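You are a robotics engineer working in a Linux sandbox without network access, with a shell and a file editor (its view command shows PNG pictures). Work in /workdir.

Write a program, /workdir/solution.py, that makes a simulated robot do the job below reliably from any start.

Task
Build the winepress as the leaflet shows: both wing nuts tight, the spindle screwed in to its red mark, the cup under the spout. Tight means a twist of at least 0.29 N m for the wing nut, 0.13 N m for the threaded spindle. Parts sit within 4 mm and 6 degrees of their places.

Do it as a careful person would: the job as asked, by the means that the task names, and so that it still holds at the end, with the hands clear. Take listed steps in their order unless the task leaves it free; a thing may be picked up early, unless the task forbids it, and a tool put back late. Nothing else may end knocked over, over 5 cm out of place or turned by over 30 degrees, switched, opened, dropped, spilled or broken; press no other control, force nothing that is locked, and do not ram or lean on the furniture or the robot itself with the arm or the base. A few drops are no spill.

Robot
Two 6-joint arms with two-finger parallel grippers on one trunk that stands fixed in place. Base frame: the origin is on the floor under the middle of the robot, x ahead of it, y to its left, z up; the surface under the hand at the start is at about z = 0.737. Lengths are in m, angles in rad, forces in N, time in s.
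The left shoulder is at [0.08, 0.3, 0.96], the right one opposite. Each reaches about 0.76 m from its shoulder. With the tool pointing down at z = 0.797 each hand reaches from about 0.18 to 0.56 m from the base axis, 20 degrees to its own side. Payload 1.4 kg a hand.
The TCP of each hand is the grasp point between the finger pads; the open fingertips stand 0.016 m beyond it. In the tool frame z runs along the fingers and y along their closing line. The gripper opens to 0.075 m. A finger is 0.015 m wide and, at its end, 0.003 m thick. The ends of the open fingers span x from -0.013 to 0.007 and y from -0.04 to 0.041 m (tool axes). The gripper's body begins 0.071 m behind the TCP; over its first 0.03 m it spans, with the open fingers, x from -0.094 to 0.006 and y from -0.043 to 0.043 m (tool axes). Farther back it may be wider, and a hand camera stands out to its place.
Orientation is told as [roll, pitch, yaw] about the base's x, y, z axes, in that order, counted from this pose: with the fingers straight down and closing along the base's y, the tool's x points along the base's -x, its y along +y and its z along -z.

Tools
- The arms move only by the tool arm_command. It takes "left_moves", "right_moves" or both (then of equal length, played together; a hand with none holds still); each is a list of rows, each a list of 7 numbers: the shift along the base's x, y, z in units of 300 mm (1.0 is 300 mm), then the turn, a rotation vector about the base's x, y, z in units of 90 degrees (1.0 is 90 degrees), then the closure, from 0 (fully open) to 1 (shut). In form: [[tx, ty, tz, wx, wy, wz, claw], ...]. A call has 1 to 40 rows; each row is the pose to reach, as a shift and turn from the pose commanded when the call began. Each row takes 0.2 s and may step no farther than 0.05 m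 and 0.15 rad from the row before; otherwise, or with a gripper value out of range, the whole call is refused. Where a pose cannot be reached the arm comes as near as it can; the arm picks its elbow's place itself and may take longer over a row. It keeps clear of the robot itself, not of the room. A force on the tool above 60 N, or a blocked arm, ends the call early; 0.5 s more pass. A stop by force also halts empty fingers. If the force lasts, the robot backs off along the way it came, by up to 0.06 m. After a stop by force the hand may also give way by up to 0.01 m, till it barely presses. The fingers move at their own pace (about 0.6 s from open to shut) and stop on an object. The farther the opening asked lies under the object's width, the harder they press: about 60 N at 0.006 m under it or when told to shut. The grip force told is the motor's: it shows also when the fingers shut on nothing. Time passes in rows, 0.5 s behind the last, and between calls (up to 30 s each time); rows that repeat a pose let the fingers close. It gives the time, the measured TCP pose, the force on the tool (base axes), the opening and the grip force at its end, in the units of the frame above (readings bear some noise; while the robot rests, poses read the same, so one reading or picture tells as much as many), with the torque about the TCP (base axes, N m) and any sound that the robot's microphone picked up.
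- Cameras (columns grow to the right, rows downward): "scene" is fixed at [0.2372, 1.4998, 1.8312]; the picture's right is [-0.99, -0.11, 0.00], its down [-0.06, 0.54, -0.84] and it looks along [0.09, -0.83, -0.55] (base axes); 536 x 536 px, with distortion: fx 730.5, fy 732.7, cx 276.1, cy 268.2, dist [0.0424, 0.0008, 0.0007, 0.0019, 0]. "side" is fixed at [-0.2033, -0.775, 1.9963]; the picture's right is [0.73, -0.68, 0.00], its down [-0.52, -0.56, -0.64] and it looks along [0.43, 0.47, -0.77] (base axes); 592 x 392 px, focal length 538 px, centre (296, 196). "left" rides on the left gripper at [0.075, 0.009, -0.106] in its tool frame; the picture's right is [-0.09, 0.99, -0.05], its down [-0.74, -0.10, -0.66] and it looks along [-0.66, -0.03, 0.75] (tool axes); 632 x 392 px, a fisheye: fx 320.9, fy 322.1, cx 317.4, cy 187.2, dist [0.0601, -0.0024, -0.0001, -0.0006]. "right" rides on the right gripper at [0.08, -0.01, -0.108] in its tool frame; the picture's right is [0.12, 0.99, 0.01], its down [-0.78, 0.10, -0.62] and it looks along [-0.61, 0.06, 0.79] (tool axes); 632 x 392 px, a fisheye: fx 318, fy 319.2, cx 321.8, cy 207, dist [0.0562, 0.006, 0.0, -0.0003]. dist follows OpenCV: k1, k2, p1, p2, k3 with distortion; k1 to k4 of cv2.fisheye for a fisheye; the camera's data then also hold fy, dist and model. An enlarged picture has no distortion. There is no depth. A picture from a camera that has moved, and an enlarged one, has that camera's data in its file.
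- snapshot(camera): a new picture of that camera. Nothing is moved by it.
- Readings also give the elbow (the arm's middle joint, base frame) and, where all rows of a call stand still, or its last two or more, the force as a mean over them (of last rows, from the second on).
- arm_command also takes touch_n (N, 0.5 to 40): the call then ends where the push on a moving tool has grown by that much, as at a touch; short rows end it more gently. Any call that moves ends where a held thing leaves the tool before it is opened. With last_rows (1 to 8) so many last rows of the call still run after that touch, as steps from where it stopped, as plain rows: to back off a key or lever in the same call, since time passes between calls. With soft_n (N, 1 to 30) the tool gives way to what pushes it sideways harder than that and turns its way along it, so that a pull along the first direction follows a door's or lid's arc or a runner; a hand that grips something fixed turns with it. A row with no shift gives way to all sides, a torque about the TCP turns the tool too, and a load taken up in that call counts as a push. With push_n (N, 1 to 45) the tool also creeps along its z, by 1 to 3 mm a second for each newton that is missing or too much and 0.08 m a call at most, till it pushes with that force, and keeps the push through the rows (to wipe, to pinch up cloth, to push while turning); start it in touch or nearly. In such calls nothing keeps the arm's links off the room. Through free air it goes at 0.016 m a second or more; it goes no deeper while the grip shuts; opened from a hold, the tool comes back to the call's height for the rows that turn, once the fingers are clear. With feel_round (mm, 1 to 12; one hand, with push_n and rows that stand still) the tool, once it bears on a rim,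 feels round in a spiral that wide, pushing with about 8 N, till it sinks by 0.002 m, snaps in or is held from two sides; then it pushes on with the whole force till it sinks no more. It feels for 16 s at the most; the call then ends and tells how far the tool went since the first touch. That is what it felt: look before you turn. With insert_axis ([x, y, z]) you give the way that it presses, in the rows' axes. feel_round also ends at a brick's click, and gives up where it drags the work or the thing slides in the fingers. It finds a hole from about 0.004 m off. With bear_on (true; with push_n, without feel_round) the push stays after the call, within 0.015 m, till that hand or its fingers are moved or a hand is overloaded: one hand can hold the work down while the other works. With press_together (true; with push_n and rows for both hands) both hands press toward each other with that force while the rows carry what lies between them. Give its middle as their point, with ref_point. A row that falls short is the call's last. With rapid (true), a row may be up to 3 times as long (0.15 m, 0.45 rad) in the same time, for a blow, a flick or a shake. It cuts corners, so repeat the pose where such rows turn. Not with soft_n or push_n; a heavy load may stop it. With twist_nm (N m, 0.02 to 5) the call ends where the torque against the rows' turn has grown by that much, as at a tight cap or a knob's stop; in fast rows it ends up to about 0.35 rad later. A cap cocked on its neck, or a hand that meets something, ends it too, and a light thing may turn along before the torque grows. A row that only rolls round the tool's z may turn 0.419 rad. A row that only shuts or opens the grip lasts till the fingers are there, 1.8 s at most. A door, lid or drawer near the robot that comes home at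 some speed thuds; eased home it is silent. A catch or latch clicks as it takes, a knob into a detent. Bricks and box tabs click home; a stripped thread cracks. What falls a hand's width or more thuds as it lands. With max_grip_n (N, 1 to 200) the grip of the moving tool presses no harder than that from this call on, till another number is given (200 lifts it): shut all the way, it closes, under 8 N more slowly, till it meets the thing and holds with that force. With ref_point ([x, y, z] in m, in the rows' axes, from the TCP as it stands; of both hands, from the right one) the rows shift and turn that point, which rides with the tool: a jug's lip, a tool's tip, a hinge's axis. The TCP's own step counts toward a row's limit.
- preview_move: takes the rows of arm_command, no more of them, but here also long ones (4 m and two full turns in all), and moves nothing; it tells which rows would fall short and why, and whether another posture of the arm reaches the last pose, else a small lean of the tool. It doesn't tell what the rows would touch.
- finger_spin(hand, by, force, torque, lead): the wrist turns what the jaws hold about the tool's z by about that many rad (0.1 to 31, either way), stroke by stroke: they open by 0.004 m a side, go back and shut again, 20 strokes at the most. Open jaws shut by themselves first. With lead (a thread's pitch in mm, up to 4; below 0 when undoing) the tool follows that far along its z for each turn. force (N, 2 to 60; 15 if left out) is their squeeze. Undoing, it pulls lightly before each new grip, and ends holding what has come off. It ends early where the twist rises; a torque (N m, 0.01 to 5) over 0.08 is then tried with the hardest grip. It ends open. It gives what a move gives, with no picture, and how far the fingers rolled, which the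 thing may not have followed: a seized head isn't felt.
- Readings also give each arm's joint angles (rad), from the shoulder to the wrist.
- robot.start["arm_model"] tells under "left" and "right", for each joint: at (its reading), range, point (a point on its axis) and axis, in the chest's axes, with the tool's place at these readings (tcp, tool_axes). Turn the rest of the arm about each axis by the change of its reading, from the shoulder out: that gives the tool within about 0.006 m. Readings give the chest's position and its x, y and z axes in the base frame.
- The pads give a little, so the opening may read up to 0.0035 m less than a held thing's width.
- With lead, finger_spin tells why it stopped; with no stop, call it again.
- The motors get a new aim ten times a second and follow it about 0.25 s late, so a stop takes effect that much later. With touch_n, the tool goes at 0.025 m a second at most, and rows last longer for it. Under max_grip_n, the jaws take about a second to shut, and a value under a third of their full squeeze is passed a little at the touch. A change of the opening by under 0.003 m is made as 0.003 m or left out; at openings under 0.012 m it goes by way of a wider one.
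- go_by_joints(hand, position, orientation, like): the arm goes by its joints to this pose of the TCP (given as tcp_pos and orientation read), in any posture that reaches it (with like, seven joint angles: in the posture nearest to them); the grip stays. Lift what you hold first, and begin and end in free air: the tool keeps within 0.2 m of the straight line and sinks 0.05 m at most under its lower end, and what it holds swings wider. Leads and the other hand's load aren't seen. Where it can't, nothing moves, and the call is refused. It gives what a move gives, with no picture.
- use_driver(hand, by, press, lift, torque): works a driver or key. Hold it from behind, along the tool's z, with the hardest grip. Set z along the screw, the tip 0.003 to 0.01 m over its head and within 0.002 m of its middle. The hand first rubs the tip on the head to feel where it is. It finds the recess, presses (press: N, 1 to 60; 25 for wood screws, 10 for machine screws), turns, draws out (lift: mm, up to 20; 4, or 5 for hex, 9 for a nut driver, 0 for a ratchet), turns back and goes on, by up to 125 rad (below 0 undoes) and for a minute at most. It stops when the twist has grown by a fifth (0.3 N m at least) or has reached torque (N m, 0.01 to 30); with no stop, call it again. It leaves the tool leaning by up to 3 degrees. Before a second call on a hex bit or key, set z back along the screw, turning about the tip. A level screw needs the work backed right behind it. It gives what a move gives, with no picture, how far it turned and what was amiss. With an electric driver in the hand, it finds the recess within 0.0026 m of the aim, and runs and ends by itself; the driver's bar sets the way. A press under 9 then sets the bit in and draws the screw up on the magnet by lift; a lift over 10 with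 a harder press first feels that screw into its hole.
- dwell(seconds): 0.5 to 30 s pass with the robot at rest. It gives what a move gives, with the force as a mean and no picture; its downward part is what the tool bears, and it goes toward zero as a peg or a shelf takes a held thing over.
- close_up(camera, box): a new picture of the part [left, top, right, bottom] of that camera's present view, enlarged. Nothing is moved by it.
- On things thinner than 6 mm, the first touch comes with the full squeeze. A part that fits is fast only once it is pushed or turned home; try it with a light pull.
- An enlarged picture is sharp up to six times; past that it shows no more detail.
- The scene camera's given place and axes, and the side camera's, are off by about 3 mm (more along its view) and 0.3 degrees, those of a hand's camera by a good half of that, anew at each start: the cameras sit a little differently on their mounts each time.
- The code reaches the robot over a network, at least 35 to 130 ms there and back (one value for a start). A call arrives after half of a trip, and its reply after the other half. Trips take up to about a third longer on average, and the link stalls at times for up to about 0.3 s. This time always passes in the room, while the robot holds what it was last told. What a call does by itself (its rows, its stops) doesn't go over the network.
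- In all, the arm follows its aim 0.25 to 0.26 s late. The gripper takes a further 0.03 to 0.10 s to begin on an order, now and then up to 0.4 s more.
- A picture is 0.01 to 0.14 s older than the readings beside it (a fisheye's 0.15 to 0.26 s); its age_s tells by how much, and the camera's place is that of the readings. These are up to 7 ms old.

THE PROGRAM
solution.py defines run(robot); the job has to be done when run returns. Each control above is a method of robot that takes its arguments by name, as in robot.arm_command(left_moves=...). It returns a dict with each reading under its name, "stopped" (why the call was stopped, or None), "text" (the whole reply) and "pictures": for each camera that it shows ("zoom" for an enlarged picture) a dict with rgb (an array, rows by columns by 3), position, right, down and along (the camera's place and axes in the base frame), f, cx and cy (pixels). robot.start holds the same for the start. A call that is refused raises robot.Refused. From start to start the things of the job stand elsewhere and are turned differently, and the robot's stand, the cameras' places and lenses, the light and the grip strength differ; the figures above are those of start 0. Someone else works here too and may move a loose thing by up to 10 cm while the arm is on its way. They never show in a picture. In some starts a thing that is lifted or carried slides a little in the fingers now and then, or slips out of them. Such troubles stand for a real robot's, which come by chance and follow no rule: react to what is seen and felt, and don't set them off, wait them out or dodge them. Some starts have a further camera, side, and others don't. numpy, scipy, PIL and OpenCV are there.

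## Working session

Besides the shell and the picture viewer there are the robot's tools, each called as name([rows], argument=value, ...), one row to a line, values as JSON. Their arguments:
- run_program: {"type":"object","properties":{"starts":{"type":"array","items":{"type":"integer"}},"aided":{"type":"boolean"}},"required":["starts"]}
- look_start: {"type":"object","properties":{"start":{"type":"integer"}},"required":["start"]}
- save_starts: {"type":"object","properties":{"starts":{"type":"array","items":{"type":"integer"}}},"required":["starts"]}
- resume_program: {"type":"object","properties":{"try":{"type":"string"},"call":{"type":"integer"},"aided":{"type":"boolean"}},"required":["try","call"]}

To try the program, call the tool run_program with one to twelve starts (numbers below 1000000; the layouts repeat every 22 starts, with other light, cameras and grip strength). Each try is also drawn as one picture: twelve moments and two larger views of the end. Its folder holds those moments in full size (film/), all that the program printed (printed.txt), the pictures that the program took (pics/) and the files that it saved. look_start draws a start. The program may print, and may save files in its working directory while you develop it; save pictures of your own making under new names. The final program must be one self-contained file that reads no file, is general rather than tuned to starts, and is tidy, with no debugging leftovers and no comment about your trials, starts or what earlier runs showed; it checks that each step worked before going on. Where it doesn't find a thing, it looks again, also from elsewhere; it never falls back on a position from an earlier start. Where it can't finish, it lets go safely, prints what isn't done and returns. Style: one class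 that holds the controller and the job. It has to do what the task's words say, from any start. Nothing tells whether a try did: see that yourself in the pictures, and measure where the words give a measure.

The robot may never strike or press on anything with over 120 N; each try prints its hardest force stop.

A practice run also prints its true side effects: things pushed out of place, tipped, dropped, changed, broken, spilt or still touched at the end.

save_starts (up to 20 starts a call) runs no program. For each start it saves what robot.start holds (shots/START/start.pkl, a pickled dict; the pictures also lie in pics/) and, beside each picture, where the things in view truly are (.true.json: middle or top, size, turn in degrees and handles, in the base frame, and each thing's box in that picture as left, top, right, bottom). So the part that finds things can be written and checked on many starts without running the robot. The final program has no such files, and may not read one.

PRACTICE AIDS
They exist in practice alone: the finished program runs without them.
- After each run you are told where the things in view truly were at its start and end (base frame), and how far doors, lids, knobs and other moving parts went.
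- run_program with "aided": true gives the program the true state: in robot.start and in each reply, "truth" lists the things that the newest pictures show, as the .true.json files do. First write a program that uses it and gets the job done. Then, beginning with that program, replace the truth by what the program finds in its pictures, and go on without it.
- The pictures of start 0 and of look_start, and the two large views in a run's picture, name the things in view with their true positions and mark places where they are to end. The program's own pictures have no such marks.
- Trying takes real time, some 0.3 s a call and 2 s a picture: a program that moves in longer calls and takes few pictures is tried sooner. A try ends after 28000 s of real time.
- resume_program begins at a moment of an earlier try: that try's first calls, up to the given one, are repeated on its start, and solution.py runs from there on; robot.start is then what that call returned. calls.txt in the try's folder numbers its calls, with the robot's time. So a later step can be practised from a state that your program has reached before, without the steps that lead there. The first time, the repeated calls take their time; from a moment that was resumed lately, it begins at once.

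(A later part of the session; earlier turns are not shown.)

```bash
cd /workdir && ls && wc -l src/*.py dev/*.py && ls runs
```

```text
dev
pics
runs
shots
solution.py
src
start0
state
tmp
    20 src/00_head.py
   257 src/10_geometry.py
   121 src/20_parts.py
   344 src/30_vision.py
   181 src/40_arm.py
    46 src/45_grips.py
   141 src/50_motion.py
   174 src/60_seeing.py
   118 src/70_handling.py
    91 dev/aids.py
    20 dev/arm0.py
    19 dev/base.py
     8 dev/build.py
    12 dev/c1.py
    13 dev/c2.py
    46 dev/dimfit.py
    59 dev/dims.py
    27 dev/e1.py
    23 dev/e2.py
    20 dev/e3.py
    13 dev/ed.py
    11 dev/f1.py
    23 dev/f2.py
    29 dev/fit2.py
    16 dev/handfit.py
    36 dev/kin.py
     9 dev/lib.py
    34 dev/p1.py
    17 dev/t1.py
    10 dev/t2.py
    20 dev/t3.py
    26 dev/t4.py
    20 dev/t5.py
    16 dev/t6.py
    14 dev/t7.py
    11 dev/x1.py
    15 dev/x2.py
    18 dev/x3.py
    17 dev/x4.py
    16 dev/x_survey.py
    32 dev/xs.py
  2143 total
002_start1
004_start4
005_start4
006_start4
007_start0
008_start0
008_start3
009_start1
009_start10
009_start11
009_start12
009_start13
009_start2
009_start4
009_start5
009_start6
009_start7
009_start8
009_start9
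010_start13
011_start11
011_start12
011_start13
012_start13
013_start13
014_start13
015_start13
016_start13
017_start13
018_start13
```

```bash
cd /workdir && cat src/00_head.py src/10_geometry.py src/20_parts.py
```

```text
"""Builds the winepress."""
import functools
import itertools
import math

import cv2
import numpy as np
from numpy.linalg import norm
from scipy.linalg import block_diag
from scipy.spatial.transform import Rotation

PI, DEG, MM = math.pi, math.pi / 180, 1e-3
UP = np.array([0.0, 0.0, 1.0])

# Typical colours of the materials; None where it depends on what lies behind.
COLOURS = {"unknown": None, "steel": (125, 125, 118), "green": (105, 140, 102), "red": (160, 50, 52),
           "mark": (205, 45, 35), "beech": (190, 145, 85), "rack": (170, 120, 65), "board": (150, 112, 58),
           "cream": (205, 200, 175), "enamel": (125, 125, 122), "brass": (165, 120, 30), "black": (42, 42, 40),
           "paper": (215, 208, 200), "dark": (60, 60, 58)}
PAINT = {name: index for index, name in enumerate(COLOURS)}
# ---------------------------------------------------------------- poses

def rot(vector):
    """Rotation matrix of a rotation vector."""
    return cv2.Rodrigues(np.asarray(vector, float))[0]


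def rotvec(matrix):
    """Rotation vector of a rotation matrix."""
    skew = np.array([matrix[2, 1] - matrix[1, 2], matrix[0, 2] - matrix[2, 0], matrix[1, 0] - matrix[0, 1]]) / 2
    sine, cosine = norm(skew), (matrix[0, 0] + matrix[1, 1] + matrix[2, 2] - 1) / 2
    if cosine < -0.99:
        return Rotation.from_matrix(matrix[:3, :3]).as_rotvec()
    return skew * (math.atan2(sine, cosine) / sine if sine > 1e-12 else 1.0)


def pose(at=(0, 0, 0), axes=None):
    """4x4 pose from a place and a rotation matrix."""
    result = np.eye(4)
    result[:3, 3] = at
    if axes is not None:
        result[:3, :3] = axes
    return result


def turn(x=0.0, y=0.0, z=0.0):
    """Pose that only turns, by a rotation vector."""
    return pose(axes=rot([x, y, z]))


def inv(frame):
    return pose(-frame[:3, :3].T @ frame[:3, 3], frame[:3, :3].T)


def carry(frame, points):
    """Points given in a frame, expressed in the frame's parent."""
    return np.asarray(points) @ frame[:3, :3].T + frame[:3, 3]


def shifted(frame, by):
    return pose(frame[:3, 3] + by, frame[:3, :3])


def nudged(frame, twist):
    """The frame after a small shift and turn along its own axes."""
    return frame @ pose(twist[:3], rot(twist[3:]))


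def offset(frame, other):
    """The shift and turn, in the frame's own axes, that lead to the other frame."""
    step = inv(frame) @ other
    return np.r_[step[:3, 3], rotvec(step)]


def between(first, last, part):
    return nudged(first, part * offset(first, last))


def line(first, last, step):
    """Poses from just after the first up to the last, at most a step (m) or a matching turn apart."""
    twist = offset(first, last)
    count = int(max(norm(twist[:3]) / step, norm(twist[3:]) / min(0.13, 8 * step))) + 1
    return [nudged(first, twist * (k + 1) / count) for k in range(count)]


def unit(vector):
    return vector / (norm(vector, axis=-1, keepdims=True) + 1e-12)


def wrap(angle, period=2 * PI):
    return (angle + period / 2) % period - period / 2


def heading(vector):
    return math.atan2(vector[1], vector[0])


# ---------------------------------------------------------------- shapes (in millimetres)

class Solid:
    """A convex piece of a shape, or a hole in it: bounding planes and sampled sharp edges."""

    def __init__(self, colour, foot, head, z0, z1, frame=None, radii=None, rims=(True, True)):
        self.colour, self.radii, self.span = colour, radii, (z0, z1)
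        self.frame = np.eye(4) if frame is None else frame
        low, high = np.c_[foot, np.full(len(foot), z0)], np.c_[head, np.full(len(head), z1)]
        sides = unit(np.cross(np.roll(low, -1, 0) - low, high - low))
        self.normals = np.r_[sides, [-UP, UP]] @ self.frame[:3, :3].T
        self.levels = np.sum(self.normals * carry(self.frame, np.r_[low, low[:1], high[:1]]), 1)
        self.corners = carry(self.frame, np.r_[low, high])
        edges = [np.zeros((0, 6))]
        for ring, sharp in zip((low, high), rims):
            if sharp and radii:
                edges.append(self.circle(norm(ring[0, :2]), ring[0, 2]))
            elif sharp:
                edges += map(self.line, ring, np.roll(ring, -1, 0))
        if not radii:
            edges += map(self.line, low, high)
        self.edges = self.placed(np.vstack(edges))

    @staticmethod
    def line(first, last):
        length = norm(last - first)
        count = int(1.73 * length ** 0.6) + 1
        parts = (np.arange(count)[:, None] + 0.5) / count
        return np.c_[first + parts * (last - first), np.tile(unit(last - first), (count, 1))]

    @staticmethod
    def circle(radius, z):
        angle = np.linspace(0, 2 * PI, int(9.7 * radius ** 0.6), endpoint=False)
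        cos, sin, zero = np.cos(angle), np.sin(angle), 0 * angle
        return np.c_[radius * cos, radius * sin, zero + z, -sin, cos, zero]

    def placed(self, edges):
        return np.c_[carry(self.frame, edges[:, :3]), edges[:, 3:] @ self.frame[:3, :3].T]

    def contour(self, eye):
        """Points and directions of the two lines at which a round side turns away from the eye."""
        eye = carry(inv(self.frame), eye)
        (r0, r1), (z0, z1) = self.radii, self.span
        cosine = (r0 + (r1 - r0) * (eye[2] - z0) / (z1 - z0)) / (norm(eye[:2]) + 1e-9)
        if abs(cosine) > 0.95 or z1 - z0 < 2:
            return np.zeros((0, 6))
        lines = []
        for angle in heading(eye) + np.array([1, -1]) * math.acos(cosine):
            out = np.array([math.cos(angle), math.sin(angle), 0])
            lines.append(self.line(r0 * out + z0 * UP, r1 * out + z1 * UP))
        return self.placed(np.vstack(lines))


def rectangle(x, y):
    """Corners of a rectangle; x and y are each a half width or a pair of bounds."""
    (x0, x1), (y0, y1) = [(-side, side) if np.isscalar(side) else sorted(side) for side in (x, y)]
    return [(x0, y0), (x1, y0), (x1, y1), (x0, y1)]


def box(colour, x, y, z, frame=None, **more):
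    return Solid(colour, rectangle(x, y), rectangle(x, y), *z, frame, **more)


def rod(colour, radius, z, frame=None, **more):
    """A cylinder, or with two radii a cone, along z."""
    radii = (radius, radius) if np.isscalar(radius) else radius
    angle = np.linspace(0, 2 * PI, 12 if radii[0] < 15 else 36, endpoint=False)
    circle = np.c_[np.cos(angle), np.sin(angle)]
    return Solid(colour, radii[0] * circle, radii[1] * circle, *z, frame, radii, **more)


class Shape:
    """A union of convex solids, less holes."""

    def __init__(self, solids, holes=()):
        self.solids, self.holes = list(solids), list(holes)
        pieces = self.solids + self.holes
        self.normals = np.vstack([piece.normals for piece in pieces]).astype(np.float32)
        self.levels = np.concatenate([piece.levels for piece in pieces]).astype(np.float32)
        self.firsts = np.cumsum([0] + [len(piece.levels) for piece in pieces[:-1]])
        self.outward = np.concatenate([np.full(len(piece.levels), 1 if piece in self.solids else -1, np.float32)
                                       for piece in pieces])
        self.colours = np.array([PAINT[solid.colour] for solid in self.solids])
        self.edges = np.vstack([piece.edges for piece in pieces])
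        self.corners = np.vstack([solid.corners for solid in self.solids])
        skin = np.vstack([np.linspace(*np.split(solid.corners, 2), 7).reshape(-1, 3) for solid in self.solids]
                         + [solid.edges[:, :3] for solid in self.solids])
        self.skin = skin[np.unique(np.round(skin / 12), axis=0, return_index=True)[1]]
        self.low, self.high = self.corners.min(0), self.corners.max(0)
        self.middle = (self.low + self.high) / 2
        self.radius = norm(self.corners - self.middle, axis=1).max()

    def cast(self, eye, rays, shrink):
        """For each ray: how far it goes to the surface, the colour there and which face it meets."""
        room = self.levels - shrink * self.outward - self.normals @ eye.astype(np.float32)
        rate = rays.astype(np.float32) @ self.normals.T
        rate[rate == 0] = 1e-9
        reach = room / rate
        fronts = np.where(rate < 0, reach, -np.inf)
        enter = np.maximum.reduceat(fronts, self.firsts, 1)
        leave = np.minimum.reduceat(np.where(rate > 0, reach, np.inf), self.firsts, 1)
        count = len(self.solids)
        hit = enter[:, :count]
        for hole in range(count, len(self.firsts)):
            hit = np.where((enter[:, [hole]] <= hit + 0.02) & (hit < leave[:, [hole]]), leave[:, [hole]], hit)
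        hit = np.where((hit < leave[:, :count] - 0.02) & (hit > 0), hit, np.inf)
        depth = hit.min(1)
        face = np.abs(reach - np.minimum(depth, 1e9)[:, None]).argmin(1)
        return depth, self.colours[hit.argmin(1)], self.normals[face] * self.outward[face, None]

    def distance(self, points):
        """A lower bound of each point's distance from the shape; negative inside."""
        beyond = points.astype(np.float32) @ self.normals.T - self.levels
        beyond[:, (self.outward < 0) & (np.abs(self.normals[:, 2]) > 0.99)] = -np.inf  # holes count as open at both ends
        outside = np.maximum.reduceat(beyond, self.firsts, 1)
        nearest = outside[:, :len(self.solids)].min(1)
        return np.maximum(nearest, -outside[:, len(self.solids):].min(1)) if self.holes else nearest


class Body:
    """Something with a pose, given in the frame of its parent if it has one."""

    def __init__(self, name, shape=None, local=None, parent=None, scale=MM):
        self.name, self.shape, self.parent, self.scale = name, shape, parent, scale
        self.local = np.eye(4) if local is None else local

    @property
    def pose(self):
        return self.local if self.parent is None else self.parent.pose @ self.local

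    @property
    def at(self):
        return self.pose[:3, 3]

    @property
    def middle(self):
        return self.point(self.shape.middle)

    @property
    def radius(self):
        return self.shape.radius * self.scale

    def point(self, millimetres):
        return carry(self.pose, np.asarray(millimetres) * self.scale)

    def frame(self, millimetres, yaw=0.0):
        return self.pose @ pose(np.asarray(millimetres) * self.scale) @ turn(z=yaw)

    def attach(self, parent):
        """Changes the parent and keeps the place."""
        self.local = self.pose if parent is None else inv(parent.pose) @ self.pose
        self.parent = parent

    def skin(self, frame):
        """Points all over the body, if it stood at the frame."""
        return carry(frame, self.shape.skin * self.scale)

    def distance(self, points, within=0.06):
        """How far points are from the body; beyond the given distance only from the box around it."""
        local = carry(inv(self.pose), points) / self.scale
        result = np.maximum(self.shape.low - local, local - self.shape.high).max(1)
        near = result * self.scale < within
        if near.any():
            result[near] = self.shape.distance(local[near])
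        return result * self.scale


def cast(bodies, eye, rays, shrink=0.0):
    """What rays from the eye meet first: depth, index of the colour and surface normal."""
    depth, colour, normal = np.full(len(rays), np.inf), np.zeros(len(rays), int), np.zeros((len(rays), 3))
    for body in bodies:
        aimed = np.flatnonzero(norm(np.cross(rays, body.middle - eye), axis=1) < body.radius)
        if len(aimed):
            frame = body.pose
            far, paint, facing = body.shape.cast(carry(inv(frame), eye) / body.scale,
                                                 rays[aimed] @ frame[:3, :3], shrink)
            first = far * body.scale < depth[aimed]
            depth[aimed[first]], colour[aimed[first]] = far[first] * body.scale, paint[first]
            normal[aimed[first]] = facing[first] @ frame[:3, :3].T
    return depth, colour, normal
# ---------------------------------------------------------------- the kit (in millimetres, at its nominal size)

BOARD_TOP, TRAY_TOP, SHOULDER, STUD_TOP, POST_Y, CUP_X = 11.5, 61.8, 186.6, 211.5, 92.0, -122.0
SLOT_RADIUS, SLOT_FLOOR, FOOT_HEIGHT, STAVE_LENGTH = 56.0, 4.0, 18.0, 75.0
BEAM_HEIGHT, BUSH_TOP, RED_MARK, HANDLE_Z = 14.0, 24.0, 25.0, 94.0
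RACK_PLACES = [(x, y, 6.0) for x in (-30, 30) for y in (-90, -45, 0, 45, 90)]
TOP_RIM, NO_RIMS = {"rims": (False, True)}, {"rims": (False, False)}


def press_shape():
    """Board, tray and posts. The origin is on the table, under the middle of the tray; the spout points to -x."""
    solids = [box("board", (-159.5, 93.8), 134.3, (0, BOARD_TOP)),
              rod("board", 26.3, (0, BOARD_TOP + 0.2), pose((CUP_X, 0, 0)), **TOP_RIM),
              rod("cream", 29.2, (0, BOARD_TOP + 0.1), pose((CUP_X, 0, 0)), **TOP_RIM),
              box("cream", 85, 125, (58, TRAY_TOP), rims=(True, False)),
              box("cream", (81.5, 85), 125, (TRAY_TOP, 70), **TOP_RIM),
              box("cream", (-105.8, -85), 11.2, (58, TRAY_TOP))]
    for side in (1, -1):
        post = pose((0, side * POST_Y, 0))
        solids += [box("cream", 85, (side * 121.5, side * 125), (TRAY_TOP, 70), **TOP_RIM),
                   box("cream", (-85, -81.5), (side * 11.2, side * 125), (TRAY_TOP, 70), **TOP_RIM),
                   box("cream", (-105.8, -81.5), (side * 7.8, side * 11.2), (TRAY_TOP, 70), **TOP_RIM),
                   rod("steel", 10, (TRAY_TOP, 74), post, rims=(True, False)),
                   rod("steel", (10, 6), (74, 84), post, **NO_RIMS),
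                   rod("steel", 6, (84, SHOULDER), post, **TOP_RIM),
                   rod("steel", 3.9, (SHOULDER, STUD_TOP), post, **TOP_RIM)]
        solids += [rod("mark", (11.5, 8), (BOARD_TOP, 58), pose((x, side * 105, 0))) for x in (65, -65)]
        solids += [rod("steel", 5.3, (BOARD_TOP, 15.3), pose((x, side * 120, 0)), **TOP_RIM) for x in (-145.2, -100.2)]
    return Shape(solids)


def slot_frame(index):
    """A slot's floor in the foot ring: x runs along the slot, y outward."""
    return turn(z=index * 36 * DEG) @ pose((0, SLOT_RADIUS, SLOT_FLOOR))


def foot_shape():
    solids = [rod("red", 68.6, (0, FOOT_HEIGHT))]
    for end in (1, -1):
        solids += [box("red", (end * 64, end * 100.7), (side * 11.1, side * 16.8), (0, 11.7)) for side in (1, -1)]
        solids.append(box("red", (end * 64, end * 81), 11.1, (0, 11.7)))
    slots = [box("red", 13.3, 5.3, (0, FOOT_HEIGHT - SLOT_FLOOR), slot_frame(k), **TOP_RIM) for k in range(10)]
    return Shape(solids, [rod("red", 46.3, (0, FOOT_HEIGHT))] + slots)


def nut_shape():
    wing = [(6.5, 4), (14.2, 6), (20.8, 14), (20.8, 18.8), (18, 22), (13, 21.5), (6.5, 12)]
    wings = [Solid("brass", wing, wing, -2, 2, turn(z=angle) @ turn(x=PI / 2)) for angle in (0, PI)]
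    return Shape([rod("brass", (8.8, 7), (0, 12.5))] + wings, [rod("brass", 4.1, (0, 12.5))])


def spindle_shape():
    return Shape([rod("steel", 5.85, (0, RED_MARK), rims=(True, False)), rod("mark", 6, (RED_MARK, 29.8)),
                  rod("steel", 5.85, (29.8, 85), **NO_RIMS), rod("steel", 10, (85, 101.3)),
                  rod("black", 5.8, (-28.2, 28.2), pose((0, 0, HANDLE_Z)) @ turn(y=PI / 2))])


SHAPES = {
    "press": press_shape(), "foot ring": foot_shape(), "wing nut": nut_shape(), "spindle": spindle_shape(),
    "stave": Shape([box("beech", 13, 5, (0.4, STAVE_LENGTH - 0.4))]),
    "rack": Shape([box("rack", 55, 112, (0, 20))]),
    "full rack": Shape([box("rack", 55, 112, (0, 20))]
                       + [box("beech", 13, 5, (0, STAVE_LENGTH), pose(place), **TOP_RIM) for place in RACK_PLACES]),
    "top ring": Shape([rod("red", 68.5, (0, 15.2))], [rod("red", 46.4, (0, 15.2))]),
    "plate": Shape([rod("beech", 43.9, (0, 15.5)), rod("steel", 12.9, (15.5, 58))]),
    "beam": Shape([box("red", 107.9, 13.9, (0, 13.6)), rod("brass", 13.3, (13.6, 23.8))],
                  [rod("red", 7.6, (0, 23.8))] + [rod("red", 4.4, (0, 13.6), pose((x, 0, 0))) for x in (POST_Y, -POST_Y)]),
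    "cup": Shape([rod("enamel", (23.9, 26), (0, 41.6))], [rod("enamel", 23.8, (3, 41.6), **TOP_RIM)]),
    "block": Shape([box("rack", 28, 28, (0, 36))]),
    "leaflet": Shape([Solid("paper", *[[(0, 0), (215, 0), (160, 278)]] * 2, -223, 223, turn(x=PI / 2))]),
    "table": Shape([box("green", (-260, 400), 640, (-30, 0))]),
    "trunk": Shape([box("dark", (-200, 110), 420, (-900, -70)), rod("dark", 50, (-70, 900))]),
}

# How far (degrees) a part's axis may be tipped as it lies on the table, and over how much of a turn to look for it.
TIPPED = {"wing nut": (98, 116, 0), "spindle": (87.3,), "stave": (90, 0), "block": (0, 90)}
PERIOD = {"press": PI / 2, "leaflet": PI / 2, "top ring": 0, "plate": 0, "cup": 0, "wing nut": 2 * PI, "spindle": 2 * PI}


def lying(name, tipped, scale):
    """The pose of a part that lies on the table with its middle over the origin."""
    frame = turn(x=tipped * DEG)
    middle = carry(frame, SHAPES[name].middle) * (name != "leaflet")
    return shifted(frame, -scale * np.r_[middle[:2], carry(frame, SHAPES[name].corners)[:, 2].min()])


# ---------------------------------------------------------------- the gripper (in millimetres, tool axes)

# Sections of a finger: z, its span along x, and how far its inner and outer faces lie beyond the opening.
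FINGER = [(16, -5, 4.9, 0, 2.9), (-9, -28, 5.2, 0.6, 7.1), (-42, -57.5, 5.6, 2.7, 20.2), (-54, -80, 5.8, 3.4, 24.8),
          (-66, -94, 6, 4, 26)]


def finger_solids(opening, sections=FINGER):
    solids = []
    for side in (1, -1):
        cuts = [rectangle((x0, x1), (side * (opening / 2 + inner), side * (opening / 2 + outer)))
                for _, x0, x1, inner, outer in sections]
        solids += [Solid("dark", cuts[k + 1], cuts[k], sections[k + 1][0], sections[k][0], rims=(False, k == 0))
                   for k in range(len(sections) - 1)]
    return solids


@functools.lru_cache(None)
def gripper_shape(opening):
    return Shape(finger_solids(opening) + [box("dark", (-94, 6), 43, (-87, -66)),
                                           rod("dark", 29, (-200, -87), pose((-44, 0, 0)))])


@functools.lru_cache(None)
def gripper_balls(opening):
    """Balls (x, y, z, radius; in metres) that fill the gripper."""
    balls, sections = [], np.array(FINGER[::-1])
    for z in (14.6, 10.5, 6, 0, -8, -18, -32, -52):
        x0, x1, inner, outer = [np.interp(z, sections[:, 0], column) for column in sections[:, 1:].T]
        radius = (outer - inner) / 2
        balls += [(x, side * (opening / 2 + inner + radius), z, radius)
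                  for x in np.linspace(x0 + radius, x1 - radius, 4) for side in (1, -1)]
    balls += [(x, y, -76, 14) for x in (-82, -56, -30, -6) for y in (-31, 0, 31)]
    balls += [(-44, 0, z, 32) for z in (-105, -140, -175)] + [(-78, 0, -100, 17)]
    return np.array(balls) * MM
```

```bash
cd /workdir && cat src/30_vision.py
```

```text
# ---------------------------------------------------------------- pictures

def tone(rgb):
    """Log colour as (red against green, yellow against blue, brightness): light only shifts it."""
    logs = np.log(np.asarray(rgb, np.float32) + 10)
    return logs @ np.array([[1, 0.4, 0.12], [-1, 0.4, 0.12], [0, -0.8, 0.12]], np.float32)


TONES = np.array([tone(rgb) if rgb else np.full(3, np.nan) for rgb in COLOURS.values()])


class View:
    """One picture, with its lens and the body that carries the camera."""

    def __init__(self, picture, carrier, mount):
        self.picture, self.carrier, self.mount = picture, carrier, mount
        self.rgb = cv2.GaussianBlur(picture["rgb"].astype(np.float32), (0, 0), 0.7)
        self.tones = tone(cv2.GaussianBlur(self.rgb, (0, 0), 1.0))
        self.size = np.array(self.rgb.shape[1::-1])
        self.focal = np.array([picture["f"], picture.get("fy", picture["f"])])
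        self.centre = np.array([picture["cx"], picture["cy"]]) - 0.5

    @property
    def pose(self):
        return self.carrier.pose @ self.mount

    @property
    def eye(self):
        return self.pose[:3, 3]

    def sees(self, scene):
        return scene + [self.carrier] * (self.carrier.shape is not None and self.carrier not in scene)

    def lens(self, local):
        """Pixels of points given in the camera's axes."""
        model, k = self.picture.get("model"), self.picture.get("dist")
        if model == "fisheye":
            side = np.hypot(local[..., :1], local[..., 1:2]) + 1e-12
            angle = np.minimum(np.arctan2(side, local[..., 2:]), 1.6)
            square = angle * angle
            flat = local[..., :2] * (angle / side * (1 + square * (k[0] + square * (k[1] + square * (k[2] + square * k[3])))))
        else:
            flat = local[..., :2] / np.maximum(local[..., 2:], 1e-4)
            if model == "radial":
                square = np.sum(flat ** 2, -1, keepdims=True)
                skew = np.array([k[3], k[2]])
                flat = flat * (np.polyval([k[4], k[1], k[0], 1], square) + 2 * (flat @ skew)[..., None]) + skew * square
        return flat * self.focal + self.centre

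    def project(self, points):
        return self.lens(carry(inv(self.pose), points))

    def rays(self, pixels):
        """Unit directions in the room of the given pixels."""
        flat = (pixels - self.centre) / self.focal
        for _ in range(8):
            side = norm(flat, axis=-1, keepdims=True) + 1e-12
            fisheye = self.picture.get("model") == "fisheye"
            local = np.concatenate([flat, side / np.tan(side) if fisheye else np.ones_like(side)], -1)
            flat = flat + 0.9 * (pixels - self.lens(local)) / self.focal
        return unit(local) @ self.pose[:3, :3].T

    def inside(self, pixels, margin=2):
        return np.all((pixels > margin) & (pixels < self.size - 1 - margin), -1)

    def sample(self, pixels, image=None):
        grid = np.clip(pixels, -5, 5000).astype(np.float32)
        return cv2.remap(self.rgb if image is None else image, grid, None, cv2.INTER_LINEAR,
                         borderMode=cv2.BORDER_REPLICATE)


class Outline:
    """The edges of a body that a view should show, and the change of colour due across each."""

    def __init__(self, view, body, scene, most=500):
        self.view, self.body = view, body
        eye, shape = view.eye, body.shape
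        local_eye = carry(inv(body.pose), eye) / body.scale
        edges = np.vstack([shape.edges] + [s.contour(local_eye) for s in shape.solids if s.radii])
        points, along = body.point(edges[:, :3]), edges[:, 3:] @ body.pose[:3, :3].T
        rays, far = unit(points - eye), norm(points - eye, axis=1)
        across = np.cross(rays, along)
        keep = np.flatnonzero(view.inside(view.project(points)) & (norm(across, axis=1) > 0.25))
        keep = keep[cast(scene, eye, rays[keep], 0.25)[0] > far[keep] - 0.1 * MM]
        if len(keep) > most:
            keep = keep[np.linspace(0, len(keep) - 1, most).astype(int)]
        points, across, far = points[keep], unit(across[keep]), far[keep]
        aside = across * np.maximum(0.7 * MM, 1.2 * far / view.focal[0])[:, None]
        (far0, paint0, face0), (far1, paint1, face1) = [cast(scene, eye, unit(points + way * aside - eye))
                                                        for way in (-1, 1)]
        jump = np.abs(np.minimum(far0, 9) - np.minimum(far1, 9)) > 12 * norm(aside, axis=1)
        real = (paint0 != paint1) | (np.sum(face0 * face1, 1) < 0.7) | jump
        self.local, self.across = edges[keep[real], :3], across[real]
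        self.change = (TONES[paint1] - TONES[paint0])[real]
        self.plain = (paint0 == paint1)[real]
        mirror = ((paint0 == PAINT["steel"]) | (paint1 == PAINT["steel"]))[real]
        self.known = norm(np.nan_to_num(self.change), axis=1) > np.where(mirror, 0.7, 0.3)
        self.change[~self.known] = 0
        self.pixels = view.project(points[real])
        direction = unit(view.project(points[real] + 1e-4 * along[keep[real]]) - self.pixels)
        self.normal = direction[:, ::-1] * [1, -1]
        gain = np.sum(self.normal * (view.project(points[real] + 1e-4 * self.across) - self.pixels), 1) / 1e-4
        self.normal *= np.sign(gain)[:, None]
        self.gain = np.abs(gain)  # pixels to the metre
        self.found = self.worth = self.match = None

    def __len__(self):
        return len(self.local)

    def likeness(self, change):
        """How well measured changes of tone (points by samples by 3) agree with the expected ones: 0 to 1."""
        due = self.change[:, None, :]
        part = np.sum(change * due, -1) / (np.sum(due * due, -1) + 1e-6)
        size = np.sum(change * change, -1)
        aligned = part ** 2 * np.sum(due * due, -1) / (size + 1e-6)
        coloured = np.clip(1.6 * part, 0, 1) * aligned
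        some = size / (size + 0.07 ** 2)
        grey = np.where(self.plain[:, None], np.exp(-(change[..., 0] / 0.4) ** 2), 1)
        return np.where(self.known[:, None], np.maximum(coloured, 0.04 * some), 0.45 * some * grey)

    def search(self, reach):
        """Finds the likeliest edges within the reach (m) on both sides of each point."""
        half = int(np.clip(reach * np.median(self.gain), 3, 70)) + 3
        steps = np.arange(-half, half + 1)
        line = self.pixels[:, None] + steps[:, None] * self.normal[:, None]
        along = self.normal[:, None, ::-1] * [1, -1]
        rgb = sum(self.view.sample(line + way * along) for way in (-2, 0, 2)) / 3
        slope = norm(rgb[:, 2:] - rgb[:, :-2], axis=-1)
        before, here, after = slope[:, :-2], slope[:, 1:-1], slope[:, 2:]
        tones = tone(rgb)
        worth = self.likeness(tones[:, 4:] - tones[:, :-4])
        worth *= (here > before) & (here >= after) & (here > 4) & self.view.inside(line[:, 2:-2])
        place = steps[2:-2] + 0.5 * (after - before) / np.maximum(2 * here - before - after, 1e-3)
        best = np.argsort(-worth, 1)[:, :6]
        self.found, self.worth = np.take_along_axis(place, best, 1), np.take_along_axis(worth, best, 1)

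    def misfit(self, blur):
        """For each point: where it is, how its misfit changes as it moves, the misfit (px) and its weight."""
        points = self.body.point(self.local)
        probes = self.view.project(points[:, None] + 1e-5 * np.r_[np.zeros((1, 3)), np.eye(3)])
        sideways = np.sum((probes - self.pixels[:, None]) * self.normal[:, None], -1)
        slope = (sideways[:, 1:] - sideways[:, :1]) / 1e-5
        gaps = self.found - sideways[:, :1]
        spread = np.hypot(0.8, blur * self.gain)
        votes = self.worth * np.exp(-0.5 * np.minimum((gaps / spread[:, None]) ** 2, 60))
        total = votes.sum(1)
        self.match = total / (total + 0.15)
        miss = np.sum(votes * gaps, 1) / (total + 1e-9)
        return points, slope, miss, self.match / spread ** 2 / (1 + len(self) / 100)


def spread(shift, tilt, frame=np.eye(4)):
    """Covariance of a body's pose from its uncertainties along (mm) and about (degrees) the axes of a frame in it."""
    axes = block_diag(*[frame[:3, :3]] * 2)
    axes[:3, 3:] = np.cross(frame[:3, 3], frame[:3, :3].T).T
    return axes @ np.diag(np.r_[np.ones(3) * shift * MM, np.ones(3) * tilt * DEG] ** 2) @ axes.T


def level_spread(body, shift, yaw, loose=0.2):
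    """Covariance, in its own axes, of a body that can slide and turn on a level surface."""
    return spread([shift, shift, loose], [loose, loose, yaw], inv(body.pose) @ pose(body.middle))


def equations(outlines, free, blur):
    """Normal equations of the edge misfits in the poses of the free bodies; the last unknown is the size."""
    matrix, vector = np.zeros((6 * len(free) + 1,) * 2), np.zeros(6 * len(free) + 1)
    for outline in outlines:
        points, slope, miss, weight = outline.misfit(blur)
        rows = np.zeros((len(points), len(vector)))
        for link, sign in ((outline.body, 1), (outline.view.carrier, -1)):
            while link is not None:
                if link in free:
                    frame, first = link.pose, 6 * free.index(link)
                    rows[:, first:first + 3] += sign * slope @ frame[:3, :3]
                    rows[:, first + 3:first + 6] += sign * np.cross(points - frame[:3, 3], slope) @ frame[:3, :3]
                link = link.parent
        rows[:, -1] = np.sum(slope * (points - outline.body.at), 1)
        matrix += rows.T @ (rows * weight[:, None])
        vector += rows.T @ (miss * weight)
    return matrix, vector


def fit(pairs, free, doubts, scene, reach, first=None, lean=0.0, resize=0.0, sized=()):
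    """Moves the free bodies until the edges of each (view, body) pair meet the picture.

    They are held to their first poses, plus the lean, by the covariances in doubts. The sized ones may grow or shrink together.
    Returns the final outlines and the covariance of all unknowns."""
    first = first or [body.local for body in free]
    stiffness = np.linalg.inv(block_diag(*doubts, resize ** 2) + 1e-14 * np.eye(6 * len(free) + 1))
    grown, matrix, outlines = 0.0, 0 * stiffness, []
    rounds = max(2, math.ceil(math.log(reach / MM) / math.log(2.5)) + 1)
    for wide in np.geomspace(reach, MM, rounds):
        outlines = [Outline(view, body, view.sees(scene + [body] * (body not in scene))) for view, body in pairs]
        outlines = [outline for outline in outlines if len(outline) > 5]
        for outline in outlines:
            outline.search(1.3 * wide)
        for blur in wide * np.array([0.6, 0.5, 0.4, 0.3, 0.3, 0.3]):
            matrix, vector = equations(outlines, free, blur)
            strayed = np.concatenate([offset(start, body.local) for start, body in zip(first, free)] + [[grown]])
            step = np.linalg.solve(matrix + stiffness, vector - stiffness @ (strayed - lean))
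            for k, body in enumerate(free):
                body.local = nudged(body.local, step[6 * k:6 * k + 6])
            for body in sized:
                body.scale *= 1 + step[-1]
            grown += step[-1]
    return outlines, np.linalg.inv(matrix + stiffness)


def matched(outlines, body=None):
    """The share of the edges, of one body or of all, that the pictures bear out."""
    matches = [outline.match for outline in outlines if body in (None, outline.body)]
    return float(np.concatenate(matches).mean()) if matches else 0.0


def moments(tones, weight=1.0):
    """Tones with their squares and a one, all weighted."""
    square = np.einsum("...k,...k", tones, tones)[..., None]
    return (np.concatenate([tones, square, np.ones_like(square)], -1) * weight).astype(np.float32)


def agreement(seen, due):
    """How alike each seen pattern of tones (as moments) is to the one due, apart from the light: up to 1."""
    sums = moments(due).T @ seen
    means = sums / (sums[:, 4:, 4:] + 1e-6)
    seen_mean, due_mean = means[:, 4, :3], means[:, :3, 4]
    both = np.trace(means[:, :3, :3], axis1=1, axis2=2) - np.sum(seen_mean * due_mean, 1)
    seen_size, due_size = means[:, 4, 3] - np.sum(seen_mean ** 2, 1), means[:, 3, 4] - np.sum(due_mean ** 2, 1)
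    return both / np.sqrt(np.abs(due_size * (seen_size + 0.06 * due_size)) + 1e-7)


def patches(view, bodies, scene, count=400):
    """Points on and about the bodies with the tone that each should show."""
    rng = np.random.default_rng(0)
    points = np.vstack([body.point(body.shape.edges[rng.integers(len(body.shape.edges), size=count), :3])
                        + rng.normal(0, 0.002 + 0.08 * body.radius, (count, 3)) for body in bodies])
    rays = unit(rng.permutation(points[view.inside(view.project(points))])[:count] - view.eye)
    depth, paint, _ = cast(view.sees(scene), view.eye, rays)
    plain = (paint != PAINT["unknown"]) & (paint != PAINT["dark"])
    return view.eye + rays[plain] * depth[plain, None], TONES[paint[plain]]


def align(views, bodies, mover, doubt, scene, rounds=7):
    """Moves one body, within its covariance, to where the pictures' colours fit the bodies best; tells how well."""
    samples = [(view, *patches(view, bodies, scene)) for view in views]
    samples = [(view, carry(inv(mover.pose), points), due) for view, points, due in samples if len(points) > 40]
    if not samples:
        return 0.0
    rng, mean, stiffness = np.random.default_rng(0), np.zeros(6), np.linalg.inv(doubt)
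    for _ in range(rounds):
        twists = rng.multivariate_normal(mean, doubt, 200)
        turns, scores = Rotation.from_rotvec(twists[:, 3:]).as_matrix(), []
        for view, local, due in samples:
            if mover is view.carrier:
                moved = (local - twists[:, None, :3]) @ turns
            else:
                moved = local @ turns.transpose(0, 2, 1) + twists[:, None, :3]
            pixels = view.lens(carry(inv(view.pose) @ mover.pose, moved).astype(np.float32))
            scores.append(agreement(moments(view.sample(pixels, view.tones)), due))
        score = np.average(scores, 0, [len(due) for _, _, due in samples])
        best = twists[np.argsort(0.001 * np.sum(twists @ stiffness * twists, 1) - score)[:16]]
        mean, doubt = best.mean(0), np.cov(best.T) + 0.15 * doubt
    mover.local = nudged(mover.local, mean)
    return float(score.max())


class Chart:
    """The tones that several views show in the cells of a grid, at the table's height and in layers above it."""

    CELL, LAYER, CORNER, COUNTS = 0.004, 0.01, np.array([0.0, -1.0]), (280, 500)

    def __init__(self, views, level, hidden):
        cells = np.stack(np.mgrid[:9, :self.COUNTS[0], :self.COUNTS[1]], -1).reshape(-1, self.COUNTS[1], 3)
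        points = np.dstack([cells[..., 1:] * self.CELL + self.CORNER, cells[..., 0] * self.LAYER + level])
        tones, total = 0, 0
        for view in views:
            coarse = np.stack(np.mgrid[2:view.size[1]:4, 2:view.size[0]:4][::-1], -1)
            clear = np.isinf(cast(view.sees(hidden), view.eye, view.rays(coarse.reshape(-1, 2)))[0])
            clear = cv2.erode(clear.reshape(coarse.shape[:2]).astype(np.float32), np.ones((3, 3)))
            clear = cv2.resize(clear, tuple(view.size)) * (view.rgb.max(-1) > 6)
            clear *= np.clip(-cv2.blur(np.minimum(view.tones[..., 0], 0), (45, 45)) / 0.2, 0.3, 1) ** 2  # less in glare
            pixels = view.project(points)
            weight = view.sample(pixels, clear) * view.inside(pixels) * (0.5 / norm(points - view.eye, axis=-1)) ** 4
            seen = view.sample(pixels, view.tones)
            ground = seen[80:190, 120:360][weight[80:190, 120:360] > 0]
            if len(ground) > 300:
                green = np.median(ground[ground[:, 0] <= np.percentile(ground[:, 0], 60)], 0)
                tones, total = tones + (seen - green) * weight[..., None], total + weight
        shape = (9, *self.COUNTS, -1)
        self.tones, self.known = (tones / (total[..., None] + 1e-6)).reshape(shape), np.minimum(total / 0.03, 1).reshape(shape)
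        self.places = points[:self.COUNTS[0]]
        self.green = (norm(self.tones[0], axis=-1) < 0.15) & (self.known[0, ..., 0] > 0.1)
        self.open = np.ones(self.COUNTS, bool)  # the cells that are still to be searched

    def top(self):
        """Places on the green table top."""
        mask = cv2.morphologyEx(self.green.astype(np.uint8), cv2.MORPH_OPEN, np.ones((9, 9), np.uint8))
        _, labels, stats, middles = cv2.connectedComponentsWithStats(mask)
        large = (stats[:, cv2.CC_STAT_AREA] > 600) & (np.abs(middles[:, 0] * self.CELL + self.CORNER[1]) < 0.7)
        return self.places[large[labels] & (mask > 0)]

    def erase(self, cells):
        self.open &= ~cells
        self.known[:, cells] = 0

    def under(self, body, margin):
        """The cells that a body covers."""
        cells = norm(self.places - body.middle, axis=-1) < body.radius + margin
        cells[cells] = body.distance(self.places[cells] + 0.006 * UP, margin) < margin
        return cells

    def guesses(self, name, tipped, scale, count):
        """The likeliest (score, pose) pairs of a part that lies in the open cells."""
        part = Body(name, SHAPES[name], lying(name, tipped, scale), scale=scale)
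        rng, skin = np.random.default_rng(0), part.skin(part.pose)
        points = rng.choice(skin[skin[:, 2] < 0.085], 150) + rng.normal(0, 0.005 + 0.08 * part.radius, (150, 3))
        depth, paint, _ = cast([part], 5 * UP, unit(points - 5 * UP))
        low = depth > 4.905
        points, paint = points[low], paint[low]
        layers = np.round(np.clip((5 - depth[low]) / self.LAYER, 0, 8)).astype(int)
        due = TONES[np.where(paint > 0, paint, PAINT["green"])]
        # Beside the part, the table shows in at least one of the layers up to the part's height.
        greenest = norm(self.tones[:layers.max() + 1], axis=-1).argmin(0)[None, ..., None]
        seen = moments(self.tones, self.known)
        seen = np.r_[seen, np.take_along_axis(seen, greenest, 0)].reshape(-1, 5)
        layers[paint == 0] = 9
        stride = 1 + int(part.radius / 0.065)
        busy = cv2.blur(self.known[0, ..., 0] * ~self.green, (int(1.5 * part.radius / self.CELL),) * 2) > 0.03
        cells = np.argwhere((self.open & busy)[::stride, ::stride]) * stride
        period = PERIOD.get(name, PI)
        yaws = np.arange(0, period + 1e-6, np.clip(0.012 / part.radius, 0.12, 0.5)) - period / 2
        scores, strides = np.zeros((len(yaws), len(cells))), np.array([self.COUNTS[1], 1])
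        for row, yaw in enumerate(yaws):
            steps = np.round(carry(turn(z=yaw), points)[:, :2] / self.CELL).astype(int) @ strides
            pattern = seen.take((cells @ strides)[:, None] + steps + layers * self.green.size, 0, mode="clip")
            on, beside = [(points_of / points_of.sum()).astype(np.float32) @ pattern for points_of in (paint > 0, paint == 0)]
            scores[row] = (agreement(pattern, due) * (on[:, 4] * beside[:, 4]) ** 0.3
                           - 0.5 * norm(beside[:, :2], axis=1) / (beside[:, 4] + 1e-3))
        found = []
        while len(found) < count and scores.size and scores.max() > 0.1:
            row, best = np.unravel_index(scores.argmax(), scores.shape)
            found.append((scores.max(), pose(self.places[tuple(cells[best])]) @ turn(z=yaws[row]) @ part.local))
            near = norm(cells - cells[best], axis=1) * self.CELL < 0.01 + 0.4 * part.radius
            scores[np.ix_(np.abs(wrap(yaws - yaws[row], period + 1e-6)) <= period / 8, near)] = 0
        return found
```

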